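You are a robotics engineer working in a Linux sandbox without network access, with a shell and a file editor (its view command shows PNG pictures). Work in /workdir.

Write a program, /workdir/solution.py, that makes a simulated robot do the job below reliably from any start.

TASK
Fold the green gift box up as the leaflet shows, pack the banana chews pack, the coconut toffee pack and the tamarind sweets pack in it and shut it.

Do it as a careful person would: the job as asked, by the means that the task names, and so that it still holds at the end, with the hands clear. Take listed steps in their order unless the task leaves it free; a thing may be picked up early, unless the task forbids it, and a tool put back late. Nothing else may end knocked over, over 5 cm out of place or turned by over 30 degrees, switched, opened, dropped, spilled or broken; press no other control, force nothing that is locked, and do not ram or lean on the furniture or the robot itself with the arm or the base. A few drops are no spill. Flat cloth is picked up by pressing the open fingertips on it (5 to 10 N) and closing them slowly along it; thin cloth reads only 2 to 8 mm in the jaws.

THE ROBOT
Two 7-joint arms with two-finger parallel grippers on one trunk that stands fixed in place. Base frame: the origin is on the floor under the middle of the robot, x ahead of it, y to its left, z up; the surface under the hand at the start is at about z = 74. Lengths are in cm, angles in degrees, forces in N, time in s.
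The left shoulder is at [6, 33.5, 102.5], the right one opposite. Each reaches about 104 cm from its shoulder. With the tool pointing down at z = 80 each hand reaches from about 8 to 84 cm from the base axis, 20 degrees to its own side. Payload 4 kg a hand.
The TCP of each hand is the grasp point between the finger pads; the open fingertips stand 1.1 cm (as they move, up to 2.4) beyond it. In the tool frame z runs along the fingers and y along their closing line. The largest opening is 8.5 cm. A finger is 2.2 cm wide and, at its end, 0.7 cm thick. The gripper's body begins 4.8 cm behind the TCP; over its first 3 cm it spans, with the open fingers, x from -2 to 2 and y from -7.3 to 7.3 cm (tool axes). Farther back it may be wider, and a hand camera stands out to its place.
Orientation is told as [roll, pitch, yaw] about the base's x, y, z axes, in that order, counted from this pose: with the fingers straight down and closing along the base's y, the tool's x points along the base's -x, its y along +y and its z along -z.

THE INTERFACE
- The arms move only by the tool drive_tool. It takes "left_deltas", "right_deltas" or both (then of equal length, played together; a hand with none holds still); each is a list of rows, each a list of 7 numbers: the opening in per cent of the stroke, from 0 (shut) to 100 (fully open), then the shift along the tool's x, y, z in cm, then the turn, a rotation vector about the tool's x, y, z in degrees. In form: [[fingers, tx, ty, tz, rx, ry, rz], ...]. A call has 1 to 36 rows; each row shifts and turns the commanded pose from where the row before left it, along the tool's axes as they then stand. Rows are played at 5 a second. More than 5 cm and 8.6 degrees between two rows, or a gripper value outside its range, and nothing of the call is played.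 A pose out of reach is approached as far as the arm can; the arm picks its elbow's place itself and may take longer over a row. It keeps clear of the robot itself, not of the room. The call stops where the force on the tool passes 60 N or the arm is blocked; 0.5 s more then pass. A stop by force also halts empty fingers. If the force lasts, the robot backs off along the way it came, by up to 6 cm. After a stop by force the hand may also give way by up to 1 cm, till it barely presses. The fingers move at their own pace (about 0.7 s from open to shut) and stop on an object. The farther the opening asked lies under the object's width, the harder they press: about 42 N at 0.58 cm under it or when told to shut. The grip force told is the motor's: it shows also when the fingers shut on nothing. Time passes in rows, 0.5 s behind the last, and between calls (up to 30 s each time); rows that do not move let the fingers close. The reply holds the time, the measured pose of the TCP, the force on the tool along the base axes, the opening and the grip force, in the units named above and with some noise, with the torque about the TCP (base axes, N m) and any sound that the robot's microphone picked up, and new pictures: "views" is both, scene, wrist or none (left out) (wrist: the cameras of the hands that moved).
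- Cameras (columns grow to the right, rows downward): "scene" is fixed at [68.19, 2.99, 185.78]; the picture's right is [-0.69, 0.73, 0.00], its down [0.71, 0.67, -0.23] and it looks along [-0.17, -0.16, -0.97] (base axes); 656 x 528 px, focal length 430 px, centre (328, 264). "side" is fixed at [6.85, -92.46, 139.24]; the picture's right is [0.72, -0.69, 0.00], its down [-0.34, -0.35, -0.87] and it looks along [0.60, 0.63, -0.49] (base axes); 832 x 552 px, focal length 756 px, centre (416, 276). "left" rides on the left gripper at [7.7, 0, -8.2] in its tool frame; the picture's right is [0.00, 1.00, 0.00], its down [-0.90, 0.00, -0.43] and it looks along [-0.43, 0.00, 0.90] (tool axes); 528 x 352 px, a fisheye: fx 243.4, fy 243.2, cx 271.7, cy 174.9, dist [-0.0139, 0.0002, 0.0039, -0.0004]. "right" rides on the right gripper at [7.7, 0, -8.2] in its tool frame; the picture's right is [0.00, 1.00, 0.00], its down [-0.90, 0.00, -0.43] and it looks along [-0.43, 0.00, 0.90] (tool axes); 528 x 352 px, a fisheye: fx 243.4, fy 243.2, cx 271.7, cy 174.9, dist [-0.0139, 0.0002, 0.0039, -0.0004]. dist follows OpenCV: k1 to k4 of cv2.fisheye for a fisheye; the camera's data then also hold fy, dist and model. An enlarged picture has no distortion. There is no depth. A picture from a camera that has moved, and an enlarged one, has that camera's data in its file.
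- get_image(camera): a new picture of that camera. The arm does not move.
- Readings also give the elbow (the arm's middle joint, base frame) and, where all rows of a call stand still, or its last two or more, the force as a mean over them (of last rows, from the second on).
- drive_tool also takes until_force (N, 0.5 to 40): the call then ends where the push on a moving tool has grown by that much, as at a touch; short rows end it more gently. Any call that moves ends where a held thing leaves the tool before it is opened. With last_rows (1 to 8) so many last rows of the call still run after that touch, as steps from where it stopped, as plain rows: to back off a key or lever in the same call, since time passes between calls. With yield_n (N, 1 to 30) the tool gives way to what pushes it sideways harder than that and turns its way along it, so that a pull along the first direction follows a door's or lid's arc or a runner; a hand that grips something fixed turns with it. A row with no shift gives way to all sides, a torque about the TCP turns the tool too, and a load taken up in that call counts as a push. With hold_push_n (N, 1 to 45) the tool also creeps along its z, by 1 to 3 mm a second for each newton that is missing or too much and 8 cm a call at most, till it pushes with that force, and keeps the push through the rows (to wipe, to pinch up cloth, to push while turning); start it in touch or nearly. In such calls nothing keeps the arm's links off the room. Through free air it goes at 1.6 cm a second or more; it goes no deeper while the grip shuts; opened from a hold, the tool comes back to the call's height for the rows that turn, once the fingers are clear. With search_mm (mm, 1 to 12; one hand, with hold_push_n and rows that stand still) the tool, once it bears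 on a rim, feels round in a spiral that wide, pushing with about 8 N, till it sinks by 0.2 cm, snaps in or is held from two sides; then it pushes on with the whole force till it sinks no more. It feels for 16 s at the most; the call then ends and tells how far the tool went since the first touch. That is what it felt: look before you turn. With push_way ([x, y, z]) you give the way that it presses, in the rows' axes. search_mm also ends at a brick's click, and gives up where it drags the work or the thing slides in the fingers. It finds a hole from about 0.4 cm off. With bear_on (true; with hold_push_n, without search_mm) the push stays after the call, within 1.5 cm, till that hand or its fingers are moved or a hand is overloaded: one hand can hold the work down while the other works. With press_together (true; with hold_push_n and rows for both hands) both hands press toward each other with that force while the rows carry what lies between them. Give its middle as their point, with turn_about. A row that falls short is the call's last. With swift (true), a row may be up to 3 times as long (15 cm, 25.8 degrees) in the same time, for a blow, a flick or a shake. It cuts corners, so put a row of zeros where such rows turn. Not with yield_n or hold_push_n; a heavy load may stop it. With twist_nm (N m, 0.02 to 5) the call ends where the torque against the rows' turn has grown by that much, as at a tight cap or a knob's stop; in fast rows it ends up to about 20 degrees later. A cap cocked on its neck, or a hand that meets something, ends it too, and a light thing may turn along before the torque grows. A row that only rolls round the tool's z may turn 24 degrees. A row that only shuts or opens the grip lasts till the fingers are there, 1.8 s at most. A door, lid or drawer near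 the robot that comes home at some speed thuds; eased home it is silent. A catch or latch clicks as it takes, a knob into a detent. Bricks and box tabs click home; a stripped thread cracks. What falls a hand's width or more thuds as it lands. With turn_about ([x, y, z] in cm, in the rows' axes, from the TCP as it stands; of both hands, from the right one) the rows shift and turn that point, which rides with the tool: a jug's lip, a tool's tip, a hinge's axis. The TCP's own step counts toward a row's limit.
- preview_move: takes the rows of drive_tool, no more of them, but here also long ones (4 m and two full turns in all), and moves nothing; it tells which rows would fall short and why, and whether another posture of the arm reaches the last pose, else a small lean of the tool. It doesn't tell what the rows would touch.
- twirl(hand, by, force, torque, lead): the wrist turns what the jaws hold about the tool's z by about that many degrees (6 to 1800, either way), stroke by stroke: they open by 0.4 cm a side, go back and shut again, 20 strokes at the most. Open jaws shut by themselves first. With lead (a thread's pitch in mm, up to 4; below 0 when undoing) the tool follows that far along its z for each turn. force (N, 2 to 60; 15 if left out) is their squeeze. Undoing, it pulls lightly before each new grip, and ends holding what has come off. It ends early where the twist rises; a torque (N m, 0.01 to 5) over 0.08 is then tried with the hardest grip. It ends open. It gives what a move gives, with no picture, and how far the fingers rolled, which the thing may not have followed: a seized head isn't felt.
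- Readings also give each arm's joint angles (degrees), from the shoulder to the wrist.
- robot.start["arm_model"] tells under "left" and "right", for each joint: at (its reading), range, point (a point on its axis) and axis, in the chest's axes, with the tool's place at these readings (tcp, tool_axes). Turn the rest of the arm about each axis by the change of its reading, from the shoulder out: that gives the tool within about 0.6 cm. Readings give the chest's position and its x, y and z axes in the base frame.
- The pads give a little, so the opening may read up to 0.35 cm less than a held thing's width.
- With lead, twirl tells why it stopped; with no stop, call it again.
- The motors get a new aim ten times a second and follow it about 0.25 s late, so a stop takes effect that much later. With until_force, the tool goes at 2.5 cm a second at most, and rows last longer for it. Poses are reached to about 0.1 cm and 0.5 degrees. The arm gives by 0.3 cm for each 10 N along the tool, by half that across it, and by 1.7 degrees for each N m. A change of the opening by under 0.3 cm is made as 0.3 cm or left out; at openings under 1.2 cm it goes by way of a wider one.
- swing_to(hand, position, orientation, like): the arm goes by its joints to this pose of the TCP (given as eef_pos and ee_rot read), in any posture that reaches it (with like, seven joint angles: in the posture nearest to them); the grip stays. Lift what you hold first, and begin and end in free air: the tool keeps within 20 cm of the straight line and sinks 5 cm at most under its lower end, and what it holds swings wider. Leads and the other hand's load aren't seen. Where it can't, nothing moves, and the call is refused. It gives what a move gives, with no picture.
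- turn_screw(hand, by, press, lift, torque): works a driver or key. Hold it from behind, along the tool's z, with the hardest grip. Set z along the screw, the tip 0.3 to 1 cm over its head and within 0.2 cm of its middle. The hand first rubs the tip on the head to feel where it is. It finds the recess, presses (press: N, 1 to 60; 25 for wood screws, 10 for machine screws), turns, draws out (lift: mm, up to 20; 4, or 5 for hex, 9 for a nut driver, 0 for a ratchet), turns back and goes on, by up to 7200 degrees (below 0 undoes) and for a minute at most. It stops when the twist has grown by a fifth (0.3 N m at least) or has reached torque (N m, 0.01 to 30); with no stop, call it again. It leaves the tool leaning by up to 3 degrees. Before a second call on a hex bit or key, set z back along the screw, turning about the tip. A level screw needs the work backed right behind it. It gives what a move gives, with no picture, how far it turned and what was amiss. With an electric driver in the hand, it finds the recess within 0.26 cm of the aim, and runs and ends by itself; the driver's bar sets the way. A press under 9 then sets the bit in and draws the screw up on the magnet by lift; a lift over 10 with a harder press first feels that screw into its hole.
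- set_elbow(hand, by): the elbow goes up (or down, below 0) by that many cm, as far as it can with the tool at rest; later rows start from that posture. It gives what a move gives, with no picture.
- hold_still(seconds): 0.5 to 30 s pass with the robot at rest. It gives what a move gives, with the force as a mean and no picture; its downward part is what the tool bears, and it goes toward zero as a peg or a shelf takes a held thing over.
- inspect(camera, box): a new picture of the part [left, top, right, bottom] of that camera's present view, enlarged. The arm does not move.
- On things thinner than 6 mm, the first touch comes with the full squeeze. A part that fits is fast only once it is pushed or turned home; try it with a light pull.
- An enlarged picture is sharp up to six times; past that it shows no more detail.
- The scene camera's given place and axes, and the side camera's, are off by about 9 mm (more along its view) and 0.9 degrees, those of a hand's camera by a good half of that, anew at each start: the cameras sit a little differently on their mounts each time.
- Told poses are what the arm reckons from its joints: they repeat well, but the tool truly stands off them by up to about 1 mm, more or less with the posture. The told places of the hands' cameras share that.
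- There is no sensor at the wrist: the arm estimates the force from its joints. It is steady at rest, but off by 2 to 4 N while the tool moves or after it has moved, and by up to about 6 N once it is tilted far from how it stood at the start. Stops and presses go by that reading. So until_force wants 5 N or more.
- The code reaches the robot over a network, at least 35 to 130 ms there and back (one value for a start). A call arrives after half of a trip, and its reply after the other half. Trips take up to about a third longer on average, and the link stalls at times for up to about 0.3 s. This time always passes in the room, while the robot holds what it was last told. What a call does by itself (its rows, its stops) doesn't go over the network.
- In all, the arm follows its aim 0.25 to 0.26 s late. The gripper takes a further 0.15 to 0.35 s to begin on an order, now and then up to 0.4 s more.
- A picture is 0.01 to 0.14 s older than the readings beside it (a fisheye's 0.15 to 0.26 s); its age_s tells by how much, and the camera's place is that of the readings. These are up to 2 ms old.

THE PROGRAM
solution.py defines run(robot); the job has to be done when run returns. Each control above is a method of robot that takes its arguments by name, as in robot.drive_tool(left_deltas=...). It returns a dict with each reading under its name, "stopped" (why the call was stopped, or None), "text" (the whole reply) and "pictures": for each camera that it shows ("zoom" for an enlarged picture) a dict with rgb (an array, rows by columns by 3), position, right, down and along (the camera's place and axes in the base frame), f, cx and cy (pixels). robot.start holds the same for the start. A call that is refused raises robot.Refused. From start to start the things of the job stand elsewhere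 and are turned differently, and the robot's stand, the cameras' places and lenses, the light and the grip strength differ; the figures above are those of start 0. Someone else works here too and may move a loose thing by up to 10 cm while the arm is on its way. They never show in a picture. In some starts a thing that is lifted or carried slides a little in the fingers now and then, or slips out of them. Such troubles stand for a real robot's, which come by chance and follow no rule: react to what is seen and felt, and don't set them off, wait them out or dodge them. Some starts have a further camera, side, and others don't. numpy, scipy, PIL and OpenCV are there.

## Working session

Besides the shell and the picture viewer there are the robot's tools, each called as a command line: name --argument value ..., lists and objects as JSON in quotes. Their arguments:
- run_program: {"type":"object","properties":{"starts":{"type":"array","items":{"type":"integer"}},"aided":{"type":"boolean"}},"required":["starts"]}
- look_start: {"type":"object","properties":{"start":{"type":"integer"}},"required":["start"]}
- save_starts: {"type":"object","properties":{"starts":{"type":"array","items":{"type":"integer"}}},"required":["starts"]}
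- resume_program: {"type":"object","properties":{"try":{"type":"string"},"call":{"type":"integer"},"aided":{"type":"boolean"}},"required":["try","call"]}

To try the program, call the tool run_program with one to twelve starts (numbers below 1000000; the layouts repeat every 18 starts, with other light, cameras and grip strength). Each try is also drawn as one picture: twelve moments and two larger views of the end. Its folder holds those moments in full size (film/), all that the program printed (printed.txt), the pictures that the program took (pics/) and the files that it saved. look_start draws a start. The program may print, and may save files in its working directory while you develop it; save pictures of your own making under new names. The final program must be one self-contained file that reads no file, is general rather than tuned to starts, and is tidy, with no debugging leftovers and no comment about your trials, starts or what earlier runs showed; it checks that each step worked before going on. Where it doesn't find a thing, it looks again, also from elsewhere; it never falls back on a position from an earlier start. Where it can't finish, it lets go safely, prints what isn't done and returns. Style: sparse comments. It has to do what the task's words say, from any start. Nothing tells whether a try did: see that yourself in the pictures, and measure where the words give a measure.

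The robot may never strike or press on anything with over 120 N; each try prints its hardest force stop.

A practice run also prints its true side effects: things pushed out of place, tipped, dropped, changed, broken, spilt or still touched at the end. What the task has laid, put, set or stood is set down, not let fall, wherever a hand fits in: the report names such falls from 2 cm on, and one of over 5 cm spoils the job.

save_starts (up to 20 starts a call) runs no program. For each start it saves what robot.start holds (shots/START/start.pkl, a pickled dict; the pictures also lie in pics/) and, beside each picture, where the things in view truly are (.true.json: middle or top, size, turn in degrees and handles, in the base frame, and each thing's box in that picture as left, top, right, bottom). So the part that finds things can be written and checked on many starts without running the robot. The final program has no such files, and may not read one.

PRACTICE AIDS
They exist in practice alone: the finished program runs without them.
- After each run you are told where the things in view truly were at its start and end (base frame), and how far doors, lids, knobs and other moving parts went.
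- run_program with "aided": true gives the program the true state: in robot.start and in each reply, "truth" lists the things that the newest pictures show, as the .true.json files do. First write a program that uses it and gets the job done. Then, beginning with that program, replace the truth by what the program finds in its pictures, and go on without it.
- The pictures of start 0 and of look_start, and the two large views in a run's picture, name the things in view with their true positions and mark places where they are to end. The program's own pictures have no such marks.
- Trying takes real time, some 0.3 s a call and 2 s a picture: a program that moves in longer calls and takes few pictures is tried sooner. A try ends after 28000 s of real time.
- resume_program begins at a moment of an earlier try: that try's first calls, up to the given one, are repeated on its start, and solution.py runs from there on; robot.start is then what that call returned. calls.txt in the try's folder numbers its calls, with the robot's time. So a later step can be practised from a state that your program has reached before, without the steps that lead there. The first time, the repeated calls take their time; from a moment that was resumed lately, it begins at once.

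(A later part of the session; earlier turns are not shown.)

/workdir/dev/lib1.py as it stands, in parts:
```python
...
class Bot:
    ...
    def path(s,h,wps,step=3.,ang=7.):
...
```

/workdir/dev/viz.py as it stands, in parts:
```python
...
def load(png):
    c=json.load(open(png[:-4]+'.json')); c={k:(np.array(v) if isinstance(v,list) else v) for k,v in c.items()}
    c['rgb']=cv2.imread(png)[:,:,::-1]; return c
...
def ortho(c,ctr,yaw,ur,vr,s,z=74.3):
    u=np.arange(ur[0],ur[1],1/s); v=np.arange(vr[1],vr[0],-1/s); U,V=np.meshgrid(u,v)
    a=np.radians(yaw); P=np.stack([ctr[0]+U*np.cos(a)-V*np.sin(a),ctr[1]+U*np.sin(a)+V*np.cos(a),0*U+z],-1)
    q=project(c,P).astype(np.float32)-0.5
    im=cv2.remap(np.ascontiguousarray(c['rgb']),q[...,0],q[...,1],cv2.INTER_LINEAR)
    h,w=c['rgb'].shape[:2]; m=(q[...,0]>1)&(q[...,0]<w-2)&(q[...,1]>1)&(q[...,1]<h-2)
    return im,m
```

```bash
cd /workdir; ls; ls dev runs; cat dev/lib1.py
```

```text
dev
pics
runs
shots
solution.py
start0
tmp
dev:
e1.py
e2.py
e3.py
e4.py
e5.py
e6.py
e7.py
e8.py
e9.py
lib0.py
lib1.py
mont.py
viz.py

runs:
002_start1
003_start1
004_start16
005_start16
006_start16
007_start16
008_start16
009_start16
010_start16
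011_start16
012_start16
013_start16
014_start16
015_start16
import numpy as np, cv2, pickle, os, sys, glob, time
from scipy.spatial.transform import Rotation as Rot
R0 = np.diag([-1., 1., -1.]); TIP = 2.42; HANDS=('left','right')
def rpy2R(r): return Rot.from_euler('xyz', r, degrees=True).as_matrix() @ R0
def R2rpy(R): return Rot.from_matrix(R @ R0).as_euler('xyz', degrees=True)
def rot(ax, deg):
    ax=np.array(ax,float); return Rot.from_rotvec(ax/np.linalg.norm(ax)*np.radians(deg)).as_matrix()
def sind(a): return np.sin(np.radians(a))
def cosd(a): return np.cos(np.radians(a))
LOG=open('log.txt','w')
def log(*a):
    print(*a,file=LOG); LOG.flush()
def f1(v,n=1): return '['+' '.join(f'{x:.{n}f}' for x in v)+']'
SHORT={'front wall':'FW','back wall':'BW','lid':'LID','tuck flap':'TK'}
for s_,S_ in (('left','L'),('right','R')):
    for n_,N_ in (('front ear','FE'),('back ear','BE'),('outer wall','O'),('wall top','T'),('inner wall','I'),('lid wing','W')): SHORT[s_+' '+n_]=S_+N_
class Bot:
    def __init__(s, robot):
        s.r = robot; s.o = robot.start; s.n=0; s.x={}
        s.cmd={}; s.sync()
        s.g = {h: min(100, s.o[h+'_gripper_width']/8.5*100) for h in HANDS}
        s.T={}; s.org=np.array([0,0,74.]); s.B=np.eye(3)
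        if s.o['time']>0.5 and RESUME:
            st=pickle.load(open(f'/workdir/runs/{RESUME}/states.pkl','rb'))
            k=min(st,key=lambda k:(abs(st[k]['time']-s.o['time']),-k)); d=st[k]
            s.cmd,s.g,s.org,s.B,s.n,s.x=d['cmd'],d['g'],d['org'],d['B'],k,d['x']; log('resumed',k,d['time'],s.o['time'])
        s.states={}; s.take(s.o)
    def sync(s):
        for h in HANDS: s.cmd[h]=s.pose(h)
    def pose(s, h): return np.array(s.o[h+'_eef_pos']), rpy2R(s.o[h+'_ee_rot'])
    def take(s,o):
        for t in o.get('truth',[]): t['t']=s.n; s.T[t['name'].replace('green gift box ','')]=t
    def save(s):
        s.states[s.n]=pickle.loads(pickle.dumps(dict(time=s.o['time'],cmd=s.cmd,g=s.g,org=s.org,B=s.B,x=s.x,T=s.T,o={k:v for k,v in s.o.items() if k not in('pictures','truth')})))
        pickle.dump(s.states,open('states.pkl','wb'))
    def call(s,name,**kw):
        o=getattr(s.r,name)(**kw); s.n+=1
        if 'left_eef_pos' in o: s.o=o
        s.take(o)
        for l in o['text'].split('\n'):
            if 'sound' in l or 'heard' in l or 'click' in l or 'short' in l or 'stopped' in l: log('   >>',l[:200])
        return o
    def play(s, left=None, right=None, **kw):
        tr={h:t for h,t in (('left',left),('right',right)) if t}
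        n=max(len(t) for t in tr.values())
        tr={h:list(t)+[t[-1]]*(n-len(t)) for h,t in tr.items()}
        for i in range(0,n,36):
            a={}
            for h,t in tr.items():
                p,R=s.cmd[h]; rows=[]
                for (q,Q,g) in t[i:i+36]:
                    rows.append([float(g)]+[float(x) for x in R.T@(q-p)]+[float(x) for x in np.degrees(Rot.from_matrix(R.T@Q).as_rotvec())]); p,R=q,Q
                a[h+'_deltas']=rows; s.cmd[h]=(p,R); s.g[h]=g
            s.call('drive_tool',**a,**kw)
            for h in HANDS:
                if h+' hand out of reach' in s.o['text']: s.cmd[h]=s.pose(h)
            if s.o['stopped'] or 'hold_push_n' in kw:
                if s.o['stopped']: s.sync()
                s.save()
                if s.o['stopped']: return False
            s.save()
        return True
    def path(s,h,wps,step=3.,ang=7.):
        p,R=s.cmd[h]; out=[]; g0=s.g[h]
        for w in wps:
            q,Q,g=w[:3]; st=w[3] if len(w)>3 else step
            g=g0 if g is None else g
            rv=Rot.from_matrix(R.T@Q).as_rotvec()
            n=max(1,int(np.ceil(np.linalg.norm(q-p)/st-1e-6)),int(np.ceil(np.degrees(np.linalg.norm(rv))/ang)))
            for i in range(1,n+1): out.append((p+(q-p)*i/n,R@Rot.from_rotvec(rv*i/n).as_matrix(),g))
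            p,R,g0=q,Q,g
        return out
    def go(s,left=None,right=None,step=3.,**kw):
        return s.play(left=left and s.path('left',left,step),right=right and s.path('right',right,step),**kw)
    # box frame: u right, v to the lid, w up from the table
    def frame(s,c,yaw): s.org=np.array([c[0],c[1],74.]); s.B=rot([0,0,1],yaw)
    def W(s,u,v,w,Rb,g=None,step=None,tip=TIP):
        R=s.B@Rb; p=s.org+s.B@np.array([u,v,w],float)-R[:,2]*tip
        return (p,R,g) if step is None else (p,R,g,step)
    def tip(s,h):
        p,R=s.pose(h); return s.B.T@(p+R[:,2]*TIP-s.org)
    def refit(s):
        t=s.T['green gift box']; c=np.array(t['centre']); a=t['yaw']
        num=0;den=0
        for n,(pu,pv) in {'left outer wall':(-10.83,0),'right outer wall':(10.83,0),'front wall':(0,-6.65),'back wall':(0,6.65)}.items():
            if n in s.T and s.T[n]['t']==t['t']:
                d=np.array(s.T[n]['pivot'])-c; e=(np.degrees(np.arctan2(d[1],d[0])-np.arctan2(pv,pu))-a+180)%360-180
                num+=e*(pu*pu+pv*pv); den+=pu*pu+pv*pv
        s.frame(c,a+num/(den+150))
    def show(s,tag,hs=HANDS):
        t=s.T.get('green gift box'); bx=''
        if t: bx='box'+f1(s.B.T@(np.array(t['centre'])-s.org))+f" {(t['yaw']-np.degrees(np.arctan2(s.B[1,0],s.B[0,0]))+180)%360-180:.0f} tilt{t['tilt']}"
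        an=' '.join(f"{SHORT[n]}{s.T[n]['now']:.0f}" for n in SHORT if n in s.T and s.T[n]['t']==s.n and abs(s.T[n]['now'])>0.5)
        log(f"#{s.n} {tag}:",*[f"{h[0]}{f1(s.tip(h),2)} F{f1(s.B.T@s.o[h+'_contact_force'],0)}" for h in hs],bx,an)
    def zoom(s,cam,u,v,w,half):
        c=s.r.start['pictures'][cam] if cam in s.r.start['pictures'] else s.x[cam]
        d=s.org+s.B@np.array([u,v,w],float)-c['position']; z=d@c['along']
        x=c['cx']+c['f']*(d@c['right'])/z; y=c['cy']+c['f']*(d@c['down'])/z; r=c['f']*half/z
        o=s.call('inspect',camera=cam,box=[int(max(0,x-r*1.3)),int(max(0,y-r)),int(min(2*c['cx'],x+r*1.3)),int(min(2*c['cy'],y+r))]); s.save(); return o
    def keepcams(s):
        for cam,c in s.r.start.get('pictures',{}).items():
            if cam in('scene','side'): s.x[cam]={k:v for k,v in c.items() if k!='rgb'}
def E(b,hp,out,s_,w,lean,step=0.7,g=0):
    # inner lower edge of the shut fingertip at (s_ outward of the hinge point hp, w up); camera inward, top leaning outward
    R=ori(out+180,lean,out); q=np.array([hp[0]+s_*cosd(out),hp[1]+s_*sind(out),w])-R[:,0]*1.1
    return b.W(*q,R,g,step)
def corner(r,a): return r*cosd(a)+0.15*sind(a), 0.15+r*sind(a)-0.15*cosd(a)
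def ori(cam,lean=0,to=None):
    """tool down, camera side toward box direction cam (deg from +u); top of the tool leaning toward direction `to`"""
    x=np.array([cosd(cam),sind(cam),0]); z=np.array([0,0,-1.]); R=np.stack([x,np.cross(z,x),z],1)
    if lean: R=rot([-sind(to),cosd(to),0],lean)@R
    return R
RESUME=None
```

View /workdir/start0/pics/000_scene.png

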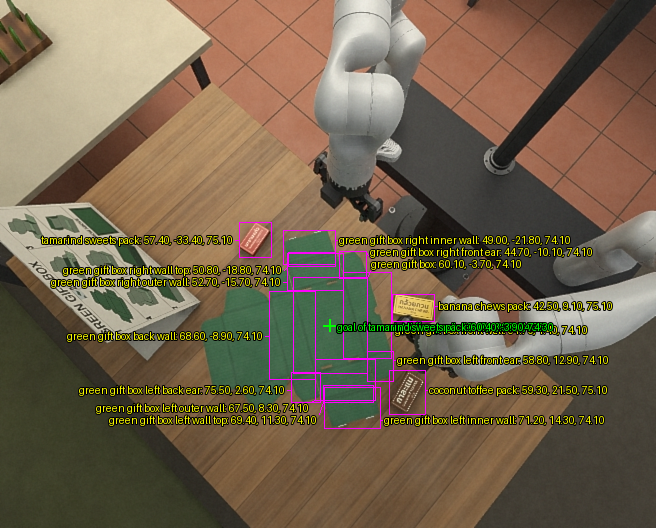

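```bash
cd /workdir; ls tmp pics | head -80; cat dev/viz.py; cat dev/mont.py; cat dev/e9.py; ls shots/0 shots/0/pics; python3 -c "
import json;d=json.load(open('shots/0/pics/000_scene.true.json'));print(json.dumps(d)[:3000])"
```

```text
pics:

tmp:
g.png
l.png
leaf.png
m.png
o.png
scenes0.png
scenes1.png
scenes2.png
import numpy as np, cv2, json, glob
def load(png):
    c=json.load(open(png[:-4]+'.json')); c={k:(np.array(v) if isinstance(v,list) else v) for k,v in c.items()}
    c['rgb']=cv2.imread(png)[:,:,::-1]; return c
def project(c,P):
    d=np.asarray(P,float)-c['position']; x=d@c['right']; y=d@c['down']; z=d@c['along']
    if c.get('model')=='fisheye':
        r=np.hypot(x,y)+1e-9; t=np.arctan2(r,z); k=c['dist']; td=t*(1+k[0]*t**2+k[1]*t**4+k[2]*t**6+k[3]*t**8)
        return np.stack([c['cx']+c['f']*td*x/r,c['cy']+c['fy']*td*y/r],-1)
    return np.stack([c['cx']+c['f']*x/z,c['cy']+c['f']*y/z],-1)
def ortho(c,ctr,yaw,ur,vr,s,z=74.3):
    u=np.arange(ur[0],ur[1],1/s); v=np.arange(vr[1],vr[0],-1/s); U,V=np.meshgrid(u,v)
    a=np.radians(yaw); P=np.stack([ctr[0]+U*np.cos(a)-V*np.sin(a),ctr[1]+U*np.sin(a)+V*np.cos(a),0*U+z],-1)
    q=project(c,P).astype(np.float32)-0.5
    im=cv2.remap(np.ascontiguousarray(c['rgb']),q[...,0],q[...,1],cv2.INTER_LINEAR)
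    h,w=c['rgb'].shape[:2]; m=(q[...,0]>1)&(q[...,0]<w-2)&(q[...,1]>1)&(q[...,1]<h-2)
    return im,m
import sys,glob,cv2,numpy as np,os
run=sorted(glob.glob('/workdir/runs/*'))[-1] if sys.argv[1]=='last' else glob.glob(f'/workdir/runs/{sys.argv[1]}*')[0]
fs=sorted(f for f in glob.glob(run+'/pics/*.png') if not os.path.basename(f).startswith('000'))
if len(sys.argv)>2 and sys.argv[2]!='all': fs=[f for f in fs if any(os.path.basename(f).startswith(k.zfill(3)) for k in sys.argv[2].split(','))]
w=int(sys.argv[3]) if len(sys.argv)>3 else 500; h=int(w*0.76)
ims=[]
for f in fs:
    i=cv2.imread(f); s=min(w/i.shape[1],h/i.shape[0]); i=cv2.resize(i,None,fx=s,fy=s,interpolation=cv2.INTER_AREA)
    o=np.zeros((h,w,3),np.uint8); o[:i.shape[0],:i.shape[1]]=i[:h,:w]; o=(255*(o/255.)**0.75).astype(np.uint8); cv2.putText(o,os.path.basename(f)[:-4],(4,14),0,0.5,(0,255,255)); ims.append(o)
nc=min(len(ims),max(1,1600//w))
while len(ims)%nc: ims.append(np.zeros_like(ims[0]))
cv2.imwrite('/workdir/tmp/m.png',np.vstack([np.hstack(ims[i:i+nc]) for i in range(0,len(ims),nc)]))
print(run,len(fs))
RESUME='012_start16'
def run(robot):
    b = Bot(robot); W=b.W
    hp=(10.5,-9.5); out=0
    def to(A): b.go(right=[E(b,hp,out,*corner(4.5,a),30,1.5) for a in range(50,A+1,10)])
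    def off(A): b.go(right=[E(b,hp,out,*corner(4.5,a),30,2) for a in range(A,19,-15)]); b.show('off',('right',))
    b.show('start')
    for T in (0,5,10,20,30,60):
        to(130)
        for i in range(max(1,T//30)):
            if T: b.call('hold_still',seconds=min(T,30))
        b.show(f'held {T}',('right',)); off(130)
    # bend it back
    b.go(right=[E(b,hp,0,7,8,30),E(b,hp,0,-4,8,0,2),E(b,hp,0,-4,4.5,0,2)])
    R=ori(180)
    for A in (60,30,10):
        b.go(right=[W(10.5+4.5*cosd(a)-1.2*sind(a),-9.5,0.3+4.5*sind(a),R,0,1.5) for a in range(100,A-1,-10)]); b.show(f'back to {A}',('right',))
        b.go(right=[W(10.5+4.5*cosd(a)-1.2*sind(a),-9.5,0.3+4.5*sind(a),R,0,2) for a in range(A,111,20)]); b.show('off',('right',))
shots/0:
pics
start.pkl

shots/0/pics:
000_left.json
000_left.png
000_left.true.json
000_right.json
000_right.png
000_right.true.json
000_scene.json
000_scene.png
000_scene.true.json
000_side.json
000_side.png
000_side.true.json
{"time_s": 0.0, "things": [{"name": "green gift box", "centre": [60.1, -3.7, 74.1], "size": [21.6, 13.3, 0.3], "yaw": -122.0, "tilt": 0, "foot_top_z": [74.0, 74.3], "box": [293, 277, 367, 373]}, {"name": "banana chews pack", "centre": [42.5, 9.1, 75.1], "size": [10.0, 5.0, 2.2], "yaw": 123.0, "tilt": 0, "foot_top_z": [74.0, 76.2], "box": [392, 294, 434, 321]}, {"name": "green gift box inside", "top": [60.4, -3.9, 74.3], "size": [17.2, 10.6], "yaw": -122.0}, {"name": "coconut toffee pack", "centre": [59.3, 21.5, 75.1], "size": [9.0, 4.8, 2.2], "yaw": -168.0, "tilt": 0, "foot_top_z": [74.0, 76.2], "box": [389, 370, 425, 414]}, {"name": "tamarind sweets pack", "centre": [57.4, -33.4, 75.1], "size": [8.0, 4.6, 2.2], "yaw": -169.0, "tilt": 0, "foot_top_z": [74.0, 76.2], "box": [239, 222, 271, 257]}, {"name": "green gift box left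 front ear", "centre": [58.8, 12.9, 74.1], "handles": [[60.5, 14.8, 74.1]], "moves": "turns", "axis": [0.85, -0.52, 0.0], "pivot": [57.1, 10.4, 74.1], "now": -0.0, "shut_open": [90.0, 0.0], "box": [367, 351, 393, 381]}, {"name": "green gift box front wall", "centre": [51.7, 1.4, 74.1], "moves": "turns", "axis": [0.52, 0.85, 0.0], "pivot": [54.4, -0.3, 74.1], "now": 0.0, "shut_open": [90.0, 0.0], "box": [343, 272, 391, 358]}, {"name": "green gift box left outer wall", "centre": [67.5, 8.3, 74.1], "moves": "turns", "axis": [0.85, -0.52, 0.0], "pivot": [65.8, 5.5, 74.1], "now": 0.0, "shut_open": [90.0, 0.0], "box": [315, 359, 375, 400]}, {"name": "green gift box left wall top", "centre": [69.4, 11.3, 74.1], "moves": "turns", "axis": [0.85, -0.52, 0.0], "pivot": [69.2, 11.0, 74.1], "now": 0.0, "shut_open": [90.0, 0.0], "box": [323, 385, 373, 402]}, {"name": "green gift box left inner wall", "centre": [71.2, 14.3, 74.1], "handles": [[72.5, 16.4, 74.1]], "moves": "turns", "axis": [0.85, -0.52, 0.0], "pivot": [69.5, 11.6, 74.1], "now": 0.0, "shut_open": [90.0, 0.0], "box": [324, 387, 380, 428]}, {"name": "green gift box right front ear", "centre": [44.7, -10.1, 74.1], "handles": [[43.8, -12.4, 74.1]], "moves": "turns", "axis": [-0.85, 0.52, 0.0], "pivot": [46.1, -7.5, 74.1], "now": -0.0, "shut_open": [90.0, 0.0], "box": [339, 251, 366, 278]}, {"name": "green gift box left back ear", "centre": [75.5, 2.6, 74.1], "handles": [[76.4, 4.9, 74.1]], "moves": "turns", "axis": [0.85, -0.52, 0.0], "pivot": [74.1, 0.0, 74.1], "now": 0.0, "shut_open": [90.0, 0.0], "box": [291, 372, 320, 402]}, {"name": "green gift box right wall top", "centre": [50.8, -18.8, 74.1], "moves": "turns", "axis": [-0.85, 0.52, 0.0], "pivot": [51.0, -18.5, 74.1], "now": 0.0, "shut_open": [90.0, 0.0], "box": [288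, 252, 335, 266]}, {"name": "green gift box right inner wall", "centre": [49.0, -21.8, 74.1], "handles": [[47.7, -23.9, 74.1]], "moves": "turns", "axis": [-0.85, 0.52, 0.0], "pivot": [50.7, -19.1, 74.1], "now": 0.0, "shut_open": [90.0, 0.0], "box": [283, 230, 335, 264]}, {"name": "green gift box right outer wall", "centre": [52.7, -15.7, 74.1], "moves": "turns", 
```

View /workdir/tmp/leaf.png

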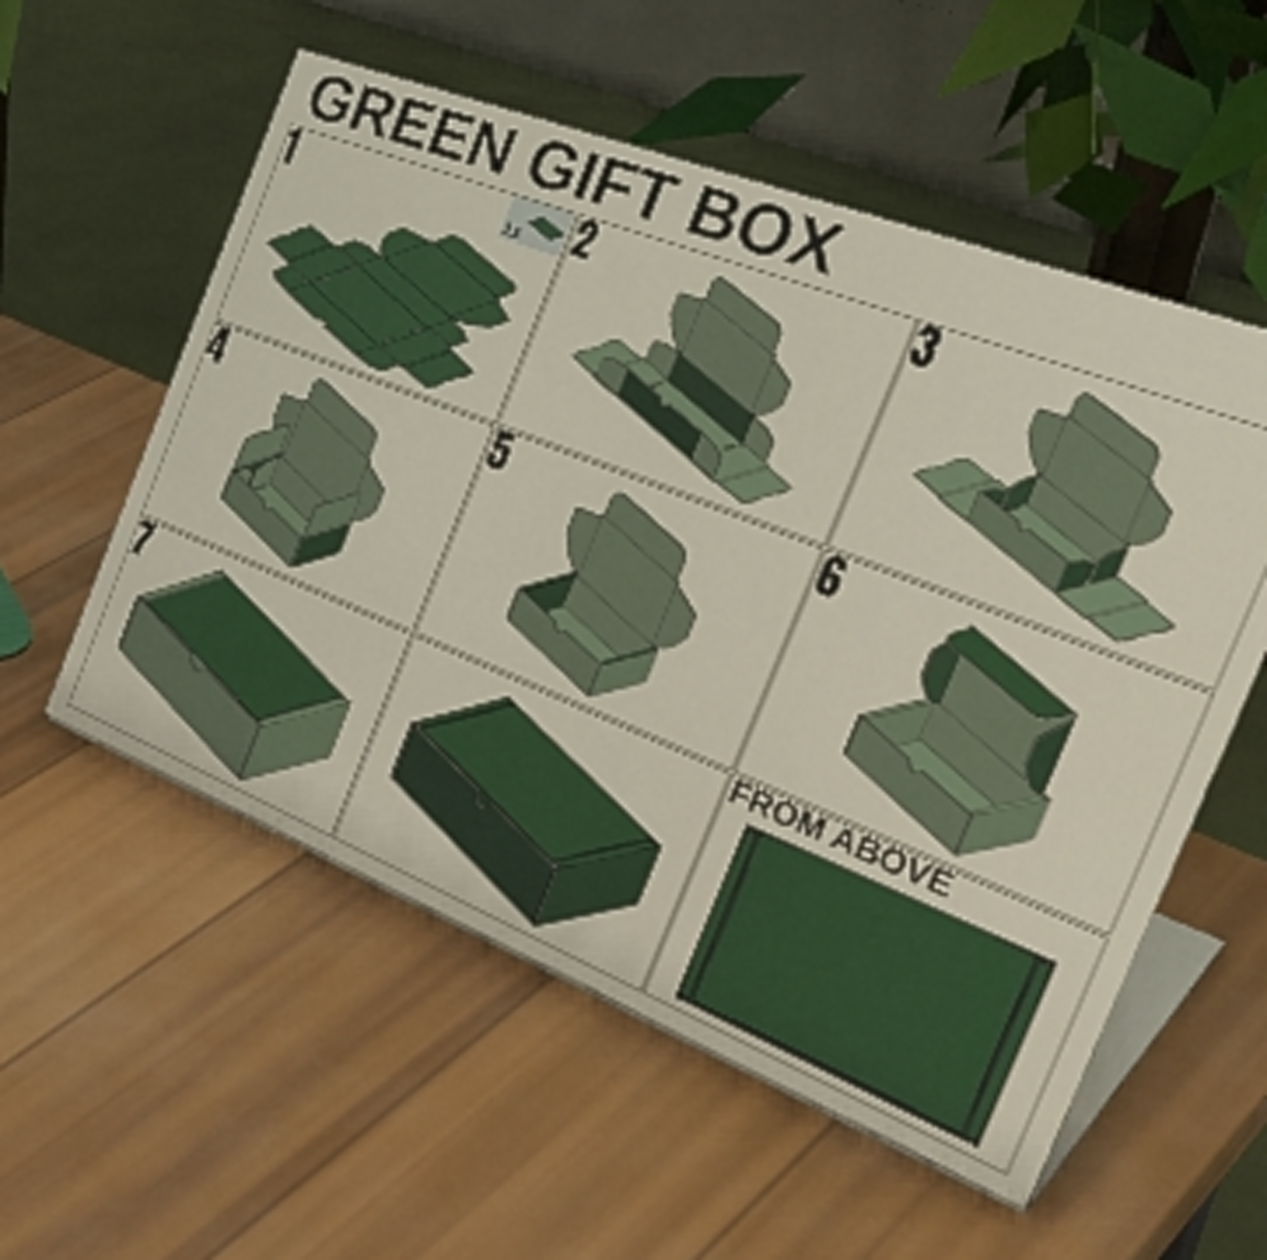

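View /workdir/tmp/o.png

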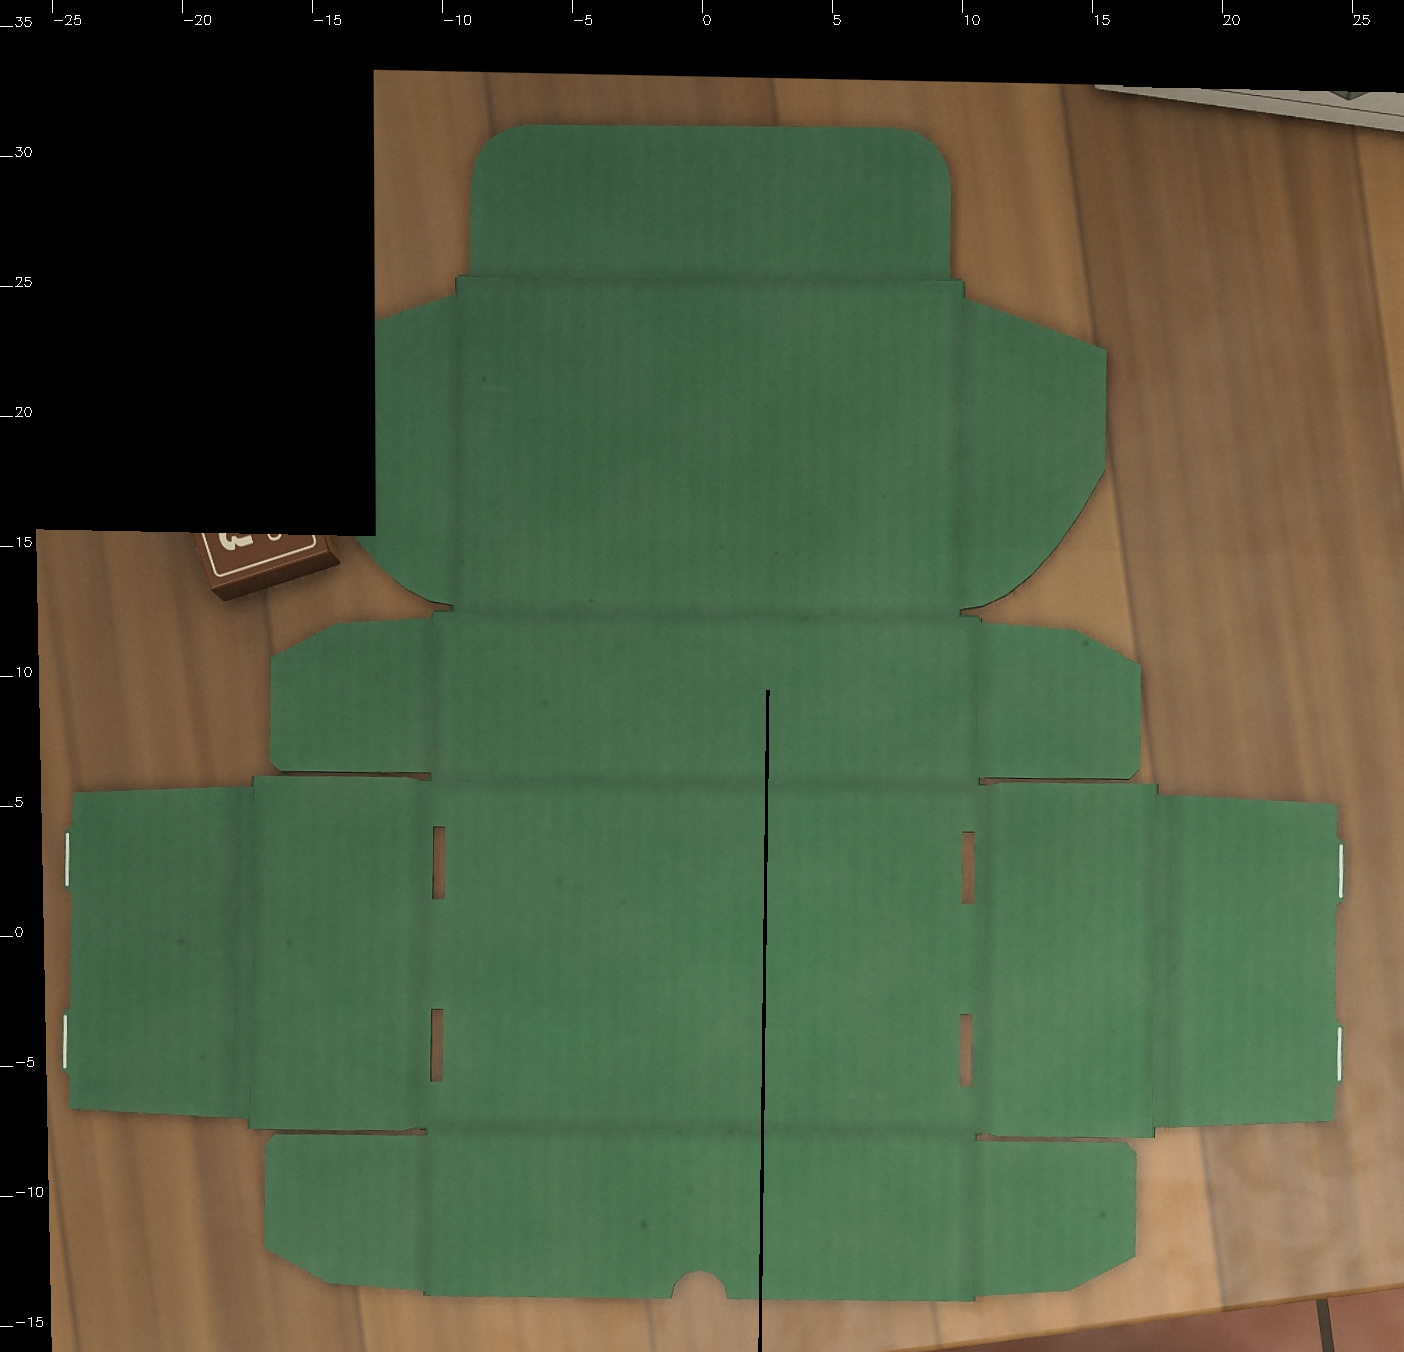

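```bash
cd /workdir; python3 -c "
import pickle,numpy as np
s=pickle.load(open('shots/17/start.pkl','rb'))
print([k for k in s])
for h in ('left','right'):
    m=s['arm_model'][h]; print(h,m)
print(s['chest position'] if 'chest position' in s else '')
"; cat runs/015_start16/calls.txt | head -5 | cut -c1-200; sed -n 1,40p dev/e8.py
```

```text
['stopped', 'text', 'time', 'left_eef_pos', 'left_ee_rot', 'left_contact_force', 'left_torque', 'left_gripper_width', 'left_grip_force', 'left_joint angles', 'left_elbow', 'right_eef_pos', 'right_ee_rot', 'right_contact_force', 'right_torque', 'right_gripper_width', 'right_grip_force', 'right_joint angles', 'right_elbow', 'chest position', 'chest axes', 'pictures', 'arm_model']
left {'at': [33.46, 25.64, 62.91, 80.58, -22.67, 87.22, -151.86], 'range': [[-175.0, 175.0], [-126.0, 126.0], [-175.0, 175.0], [2.0, 145.0], [-175.0, 175.0], [-117.0, 117.0], [-175.0, 175.0]], 'point': [[6.0, 33.0, -12.84], [6.3, 33.45, 0.0], [14.24, 28.96, 18.97], [22.1, 23.42, 37.69], [40.74, 32.7, 36.47], [50.08, 37.67, 35.97], [50.11, 37.67, 19.23]], 'axis': [[0.0, 0.0, -1.0], [0.5513, 0.8343, 0.0], [0.361, -0.2385, 0.9016], [-0.4186, 0.8224, 0.3852], [0.8812, 0.4704, -0.0468], [-0.471, 0.8822, 0.0001], [0.0015, 0.001, -1.0]], 'slides': [False, False, False, False, False, False, False], 'tcp': [50.13, 37.68, 5.02], 'tool_axes': [[-1.0, 0.0008, -0.0015], [0.0008, 1.0, 0.001], [0.0015, 0.001, -1.0]]}
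right {'at': [11.61, 36.82, -31.48, 67.22, 18.56, 80.71, 139.23], 'range': [[-175.0, 175.0], [-126.0, 126.0], [-175.0, 175.0], [2.0, 145.0], [-175.0, 175.0], [-117.0, 117.0], [-175.0, 175.0]], 'point': [[6.0, -33.0, -12.84], [6.11, -33.53, 0.0], [18.59, -31.61, 16.84], [30.57, -28.6, 33.88], [45.77, -14.68, 30.72], [53.67, -7.83, 29.01], [53.67, -7.83, 12.27]], 'axis': [[0.0, 0.0, 1.0], [-0.2012, 0.9796, 0.0], [-0.5871, -0.1206, -0.8005], [-0.581, 0.7513, 0.3129], [-0.747, -0.6449, 0.1613], [-0.6536, 0.7568, -0.0012], [-0.0009, 0.0008, 1.0]], 'slides': [False, False, False, False, False, False, False], 'tcp': [53.69, -7.85, -1.94], 'tool_axes': [[-1.0, -0.0007, -0.0009], [-0.0007, 1.0, -0.0008], [0.0009, -0.0008, -1.0]]}
[-0.0, -0.0, 102.48]
1 2.9 s drive_tool
2 2.9 s inspect
3 5.9 s drive_tool
4 9.5 s drive_tool
5 10.4 s drive_tool
def run(robot):
    b = Bot(robot); b.keepcams(); b.refit(); W=b.W
    OL=ori(0,15,100)
    b.go(left=[W(2,2,14,OL,0)],right=[W(4,-15,14,ori(-90),0)])
    b.zoom('scene',0,-6,0,14); b.refit()
    b.go(left=[W(4,-0.5,2,OL,0),W(4,-0.5,-1.4,OL,0,0.5)])
    L=6.5
    for cam,half,leans in ((-90,1.1,(0,)),(180,0.65,(0,-4,4))):
      for lean in leans:
        R=ori(cam,lean,-90); n=R[:,0] if cam==-90 else R[:,1]; n=n*np.sign(n[1])
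        def P(s,w,st): return W(*(np.array([4,-6.65-s,w])-n*half),R,0,st)
        for pre in (0.45,0.8):
            b.refit()
            dz=-0.1+max(0,2*half*sind(lean))
            b.go(right=[P(L+1,3,3),P(L+1,0.5,1),P(L+1,dz,0.3),P(L+0.2,dz,0.3),P(L-pre,dz,0.3)]); b.show(f'cam{cam} lean{lean} pre{pre} in',('right',))
            b.go(right=[P((L-pre)*cosd(a),(L-pre)*sind(a),0.5) for a in (4,8,13)]); b.show('    up',('right',))
            b.go(right=[P(L+1,2,1)]); b.show('    off',('right',))
```

```bash
cd /workdir; cat > tmp/top.py <<'E'
import sys; sys.path.insert(0,'dev')
from viz import *
ims=[]
for k in range(18):
    c=load(f'shots/{k}/pics/000_scene.png')
    im,m=ortho(c,(0,0),-90,(-70,70),(10,115),1.9,74)
    im=(255*(im/255.)**0.8).astype(np.uint8)
    for x in (30,50,70,90): cv2.line(im,(0,int((115-x)*1.9)),(6,int((115-x)*1.9)),(255,255,0),1)
    for x in (30,50,70,90):
        for y in (-40,-20,0,20,40): cv2.circle(im,(int((70-y)*1.9),int((115-x)*1.9)),1,(255,255,0),-1)
    cv2.putText(im,str(k),(4,14),0,0.5,(255,0,0),2); ims.append(im[:,:,::-1])
cv2.imwrite('tmp/g.png',np.vstack([np.hstack(ims[i:i+6]) for i in (0,6,12)]))
E
python3 tmp/top.py
```

```text
(no output)
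```

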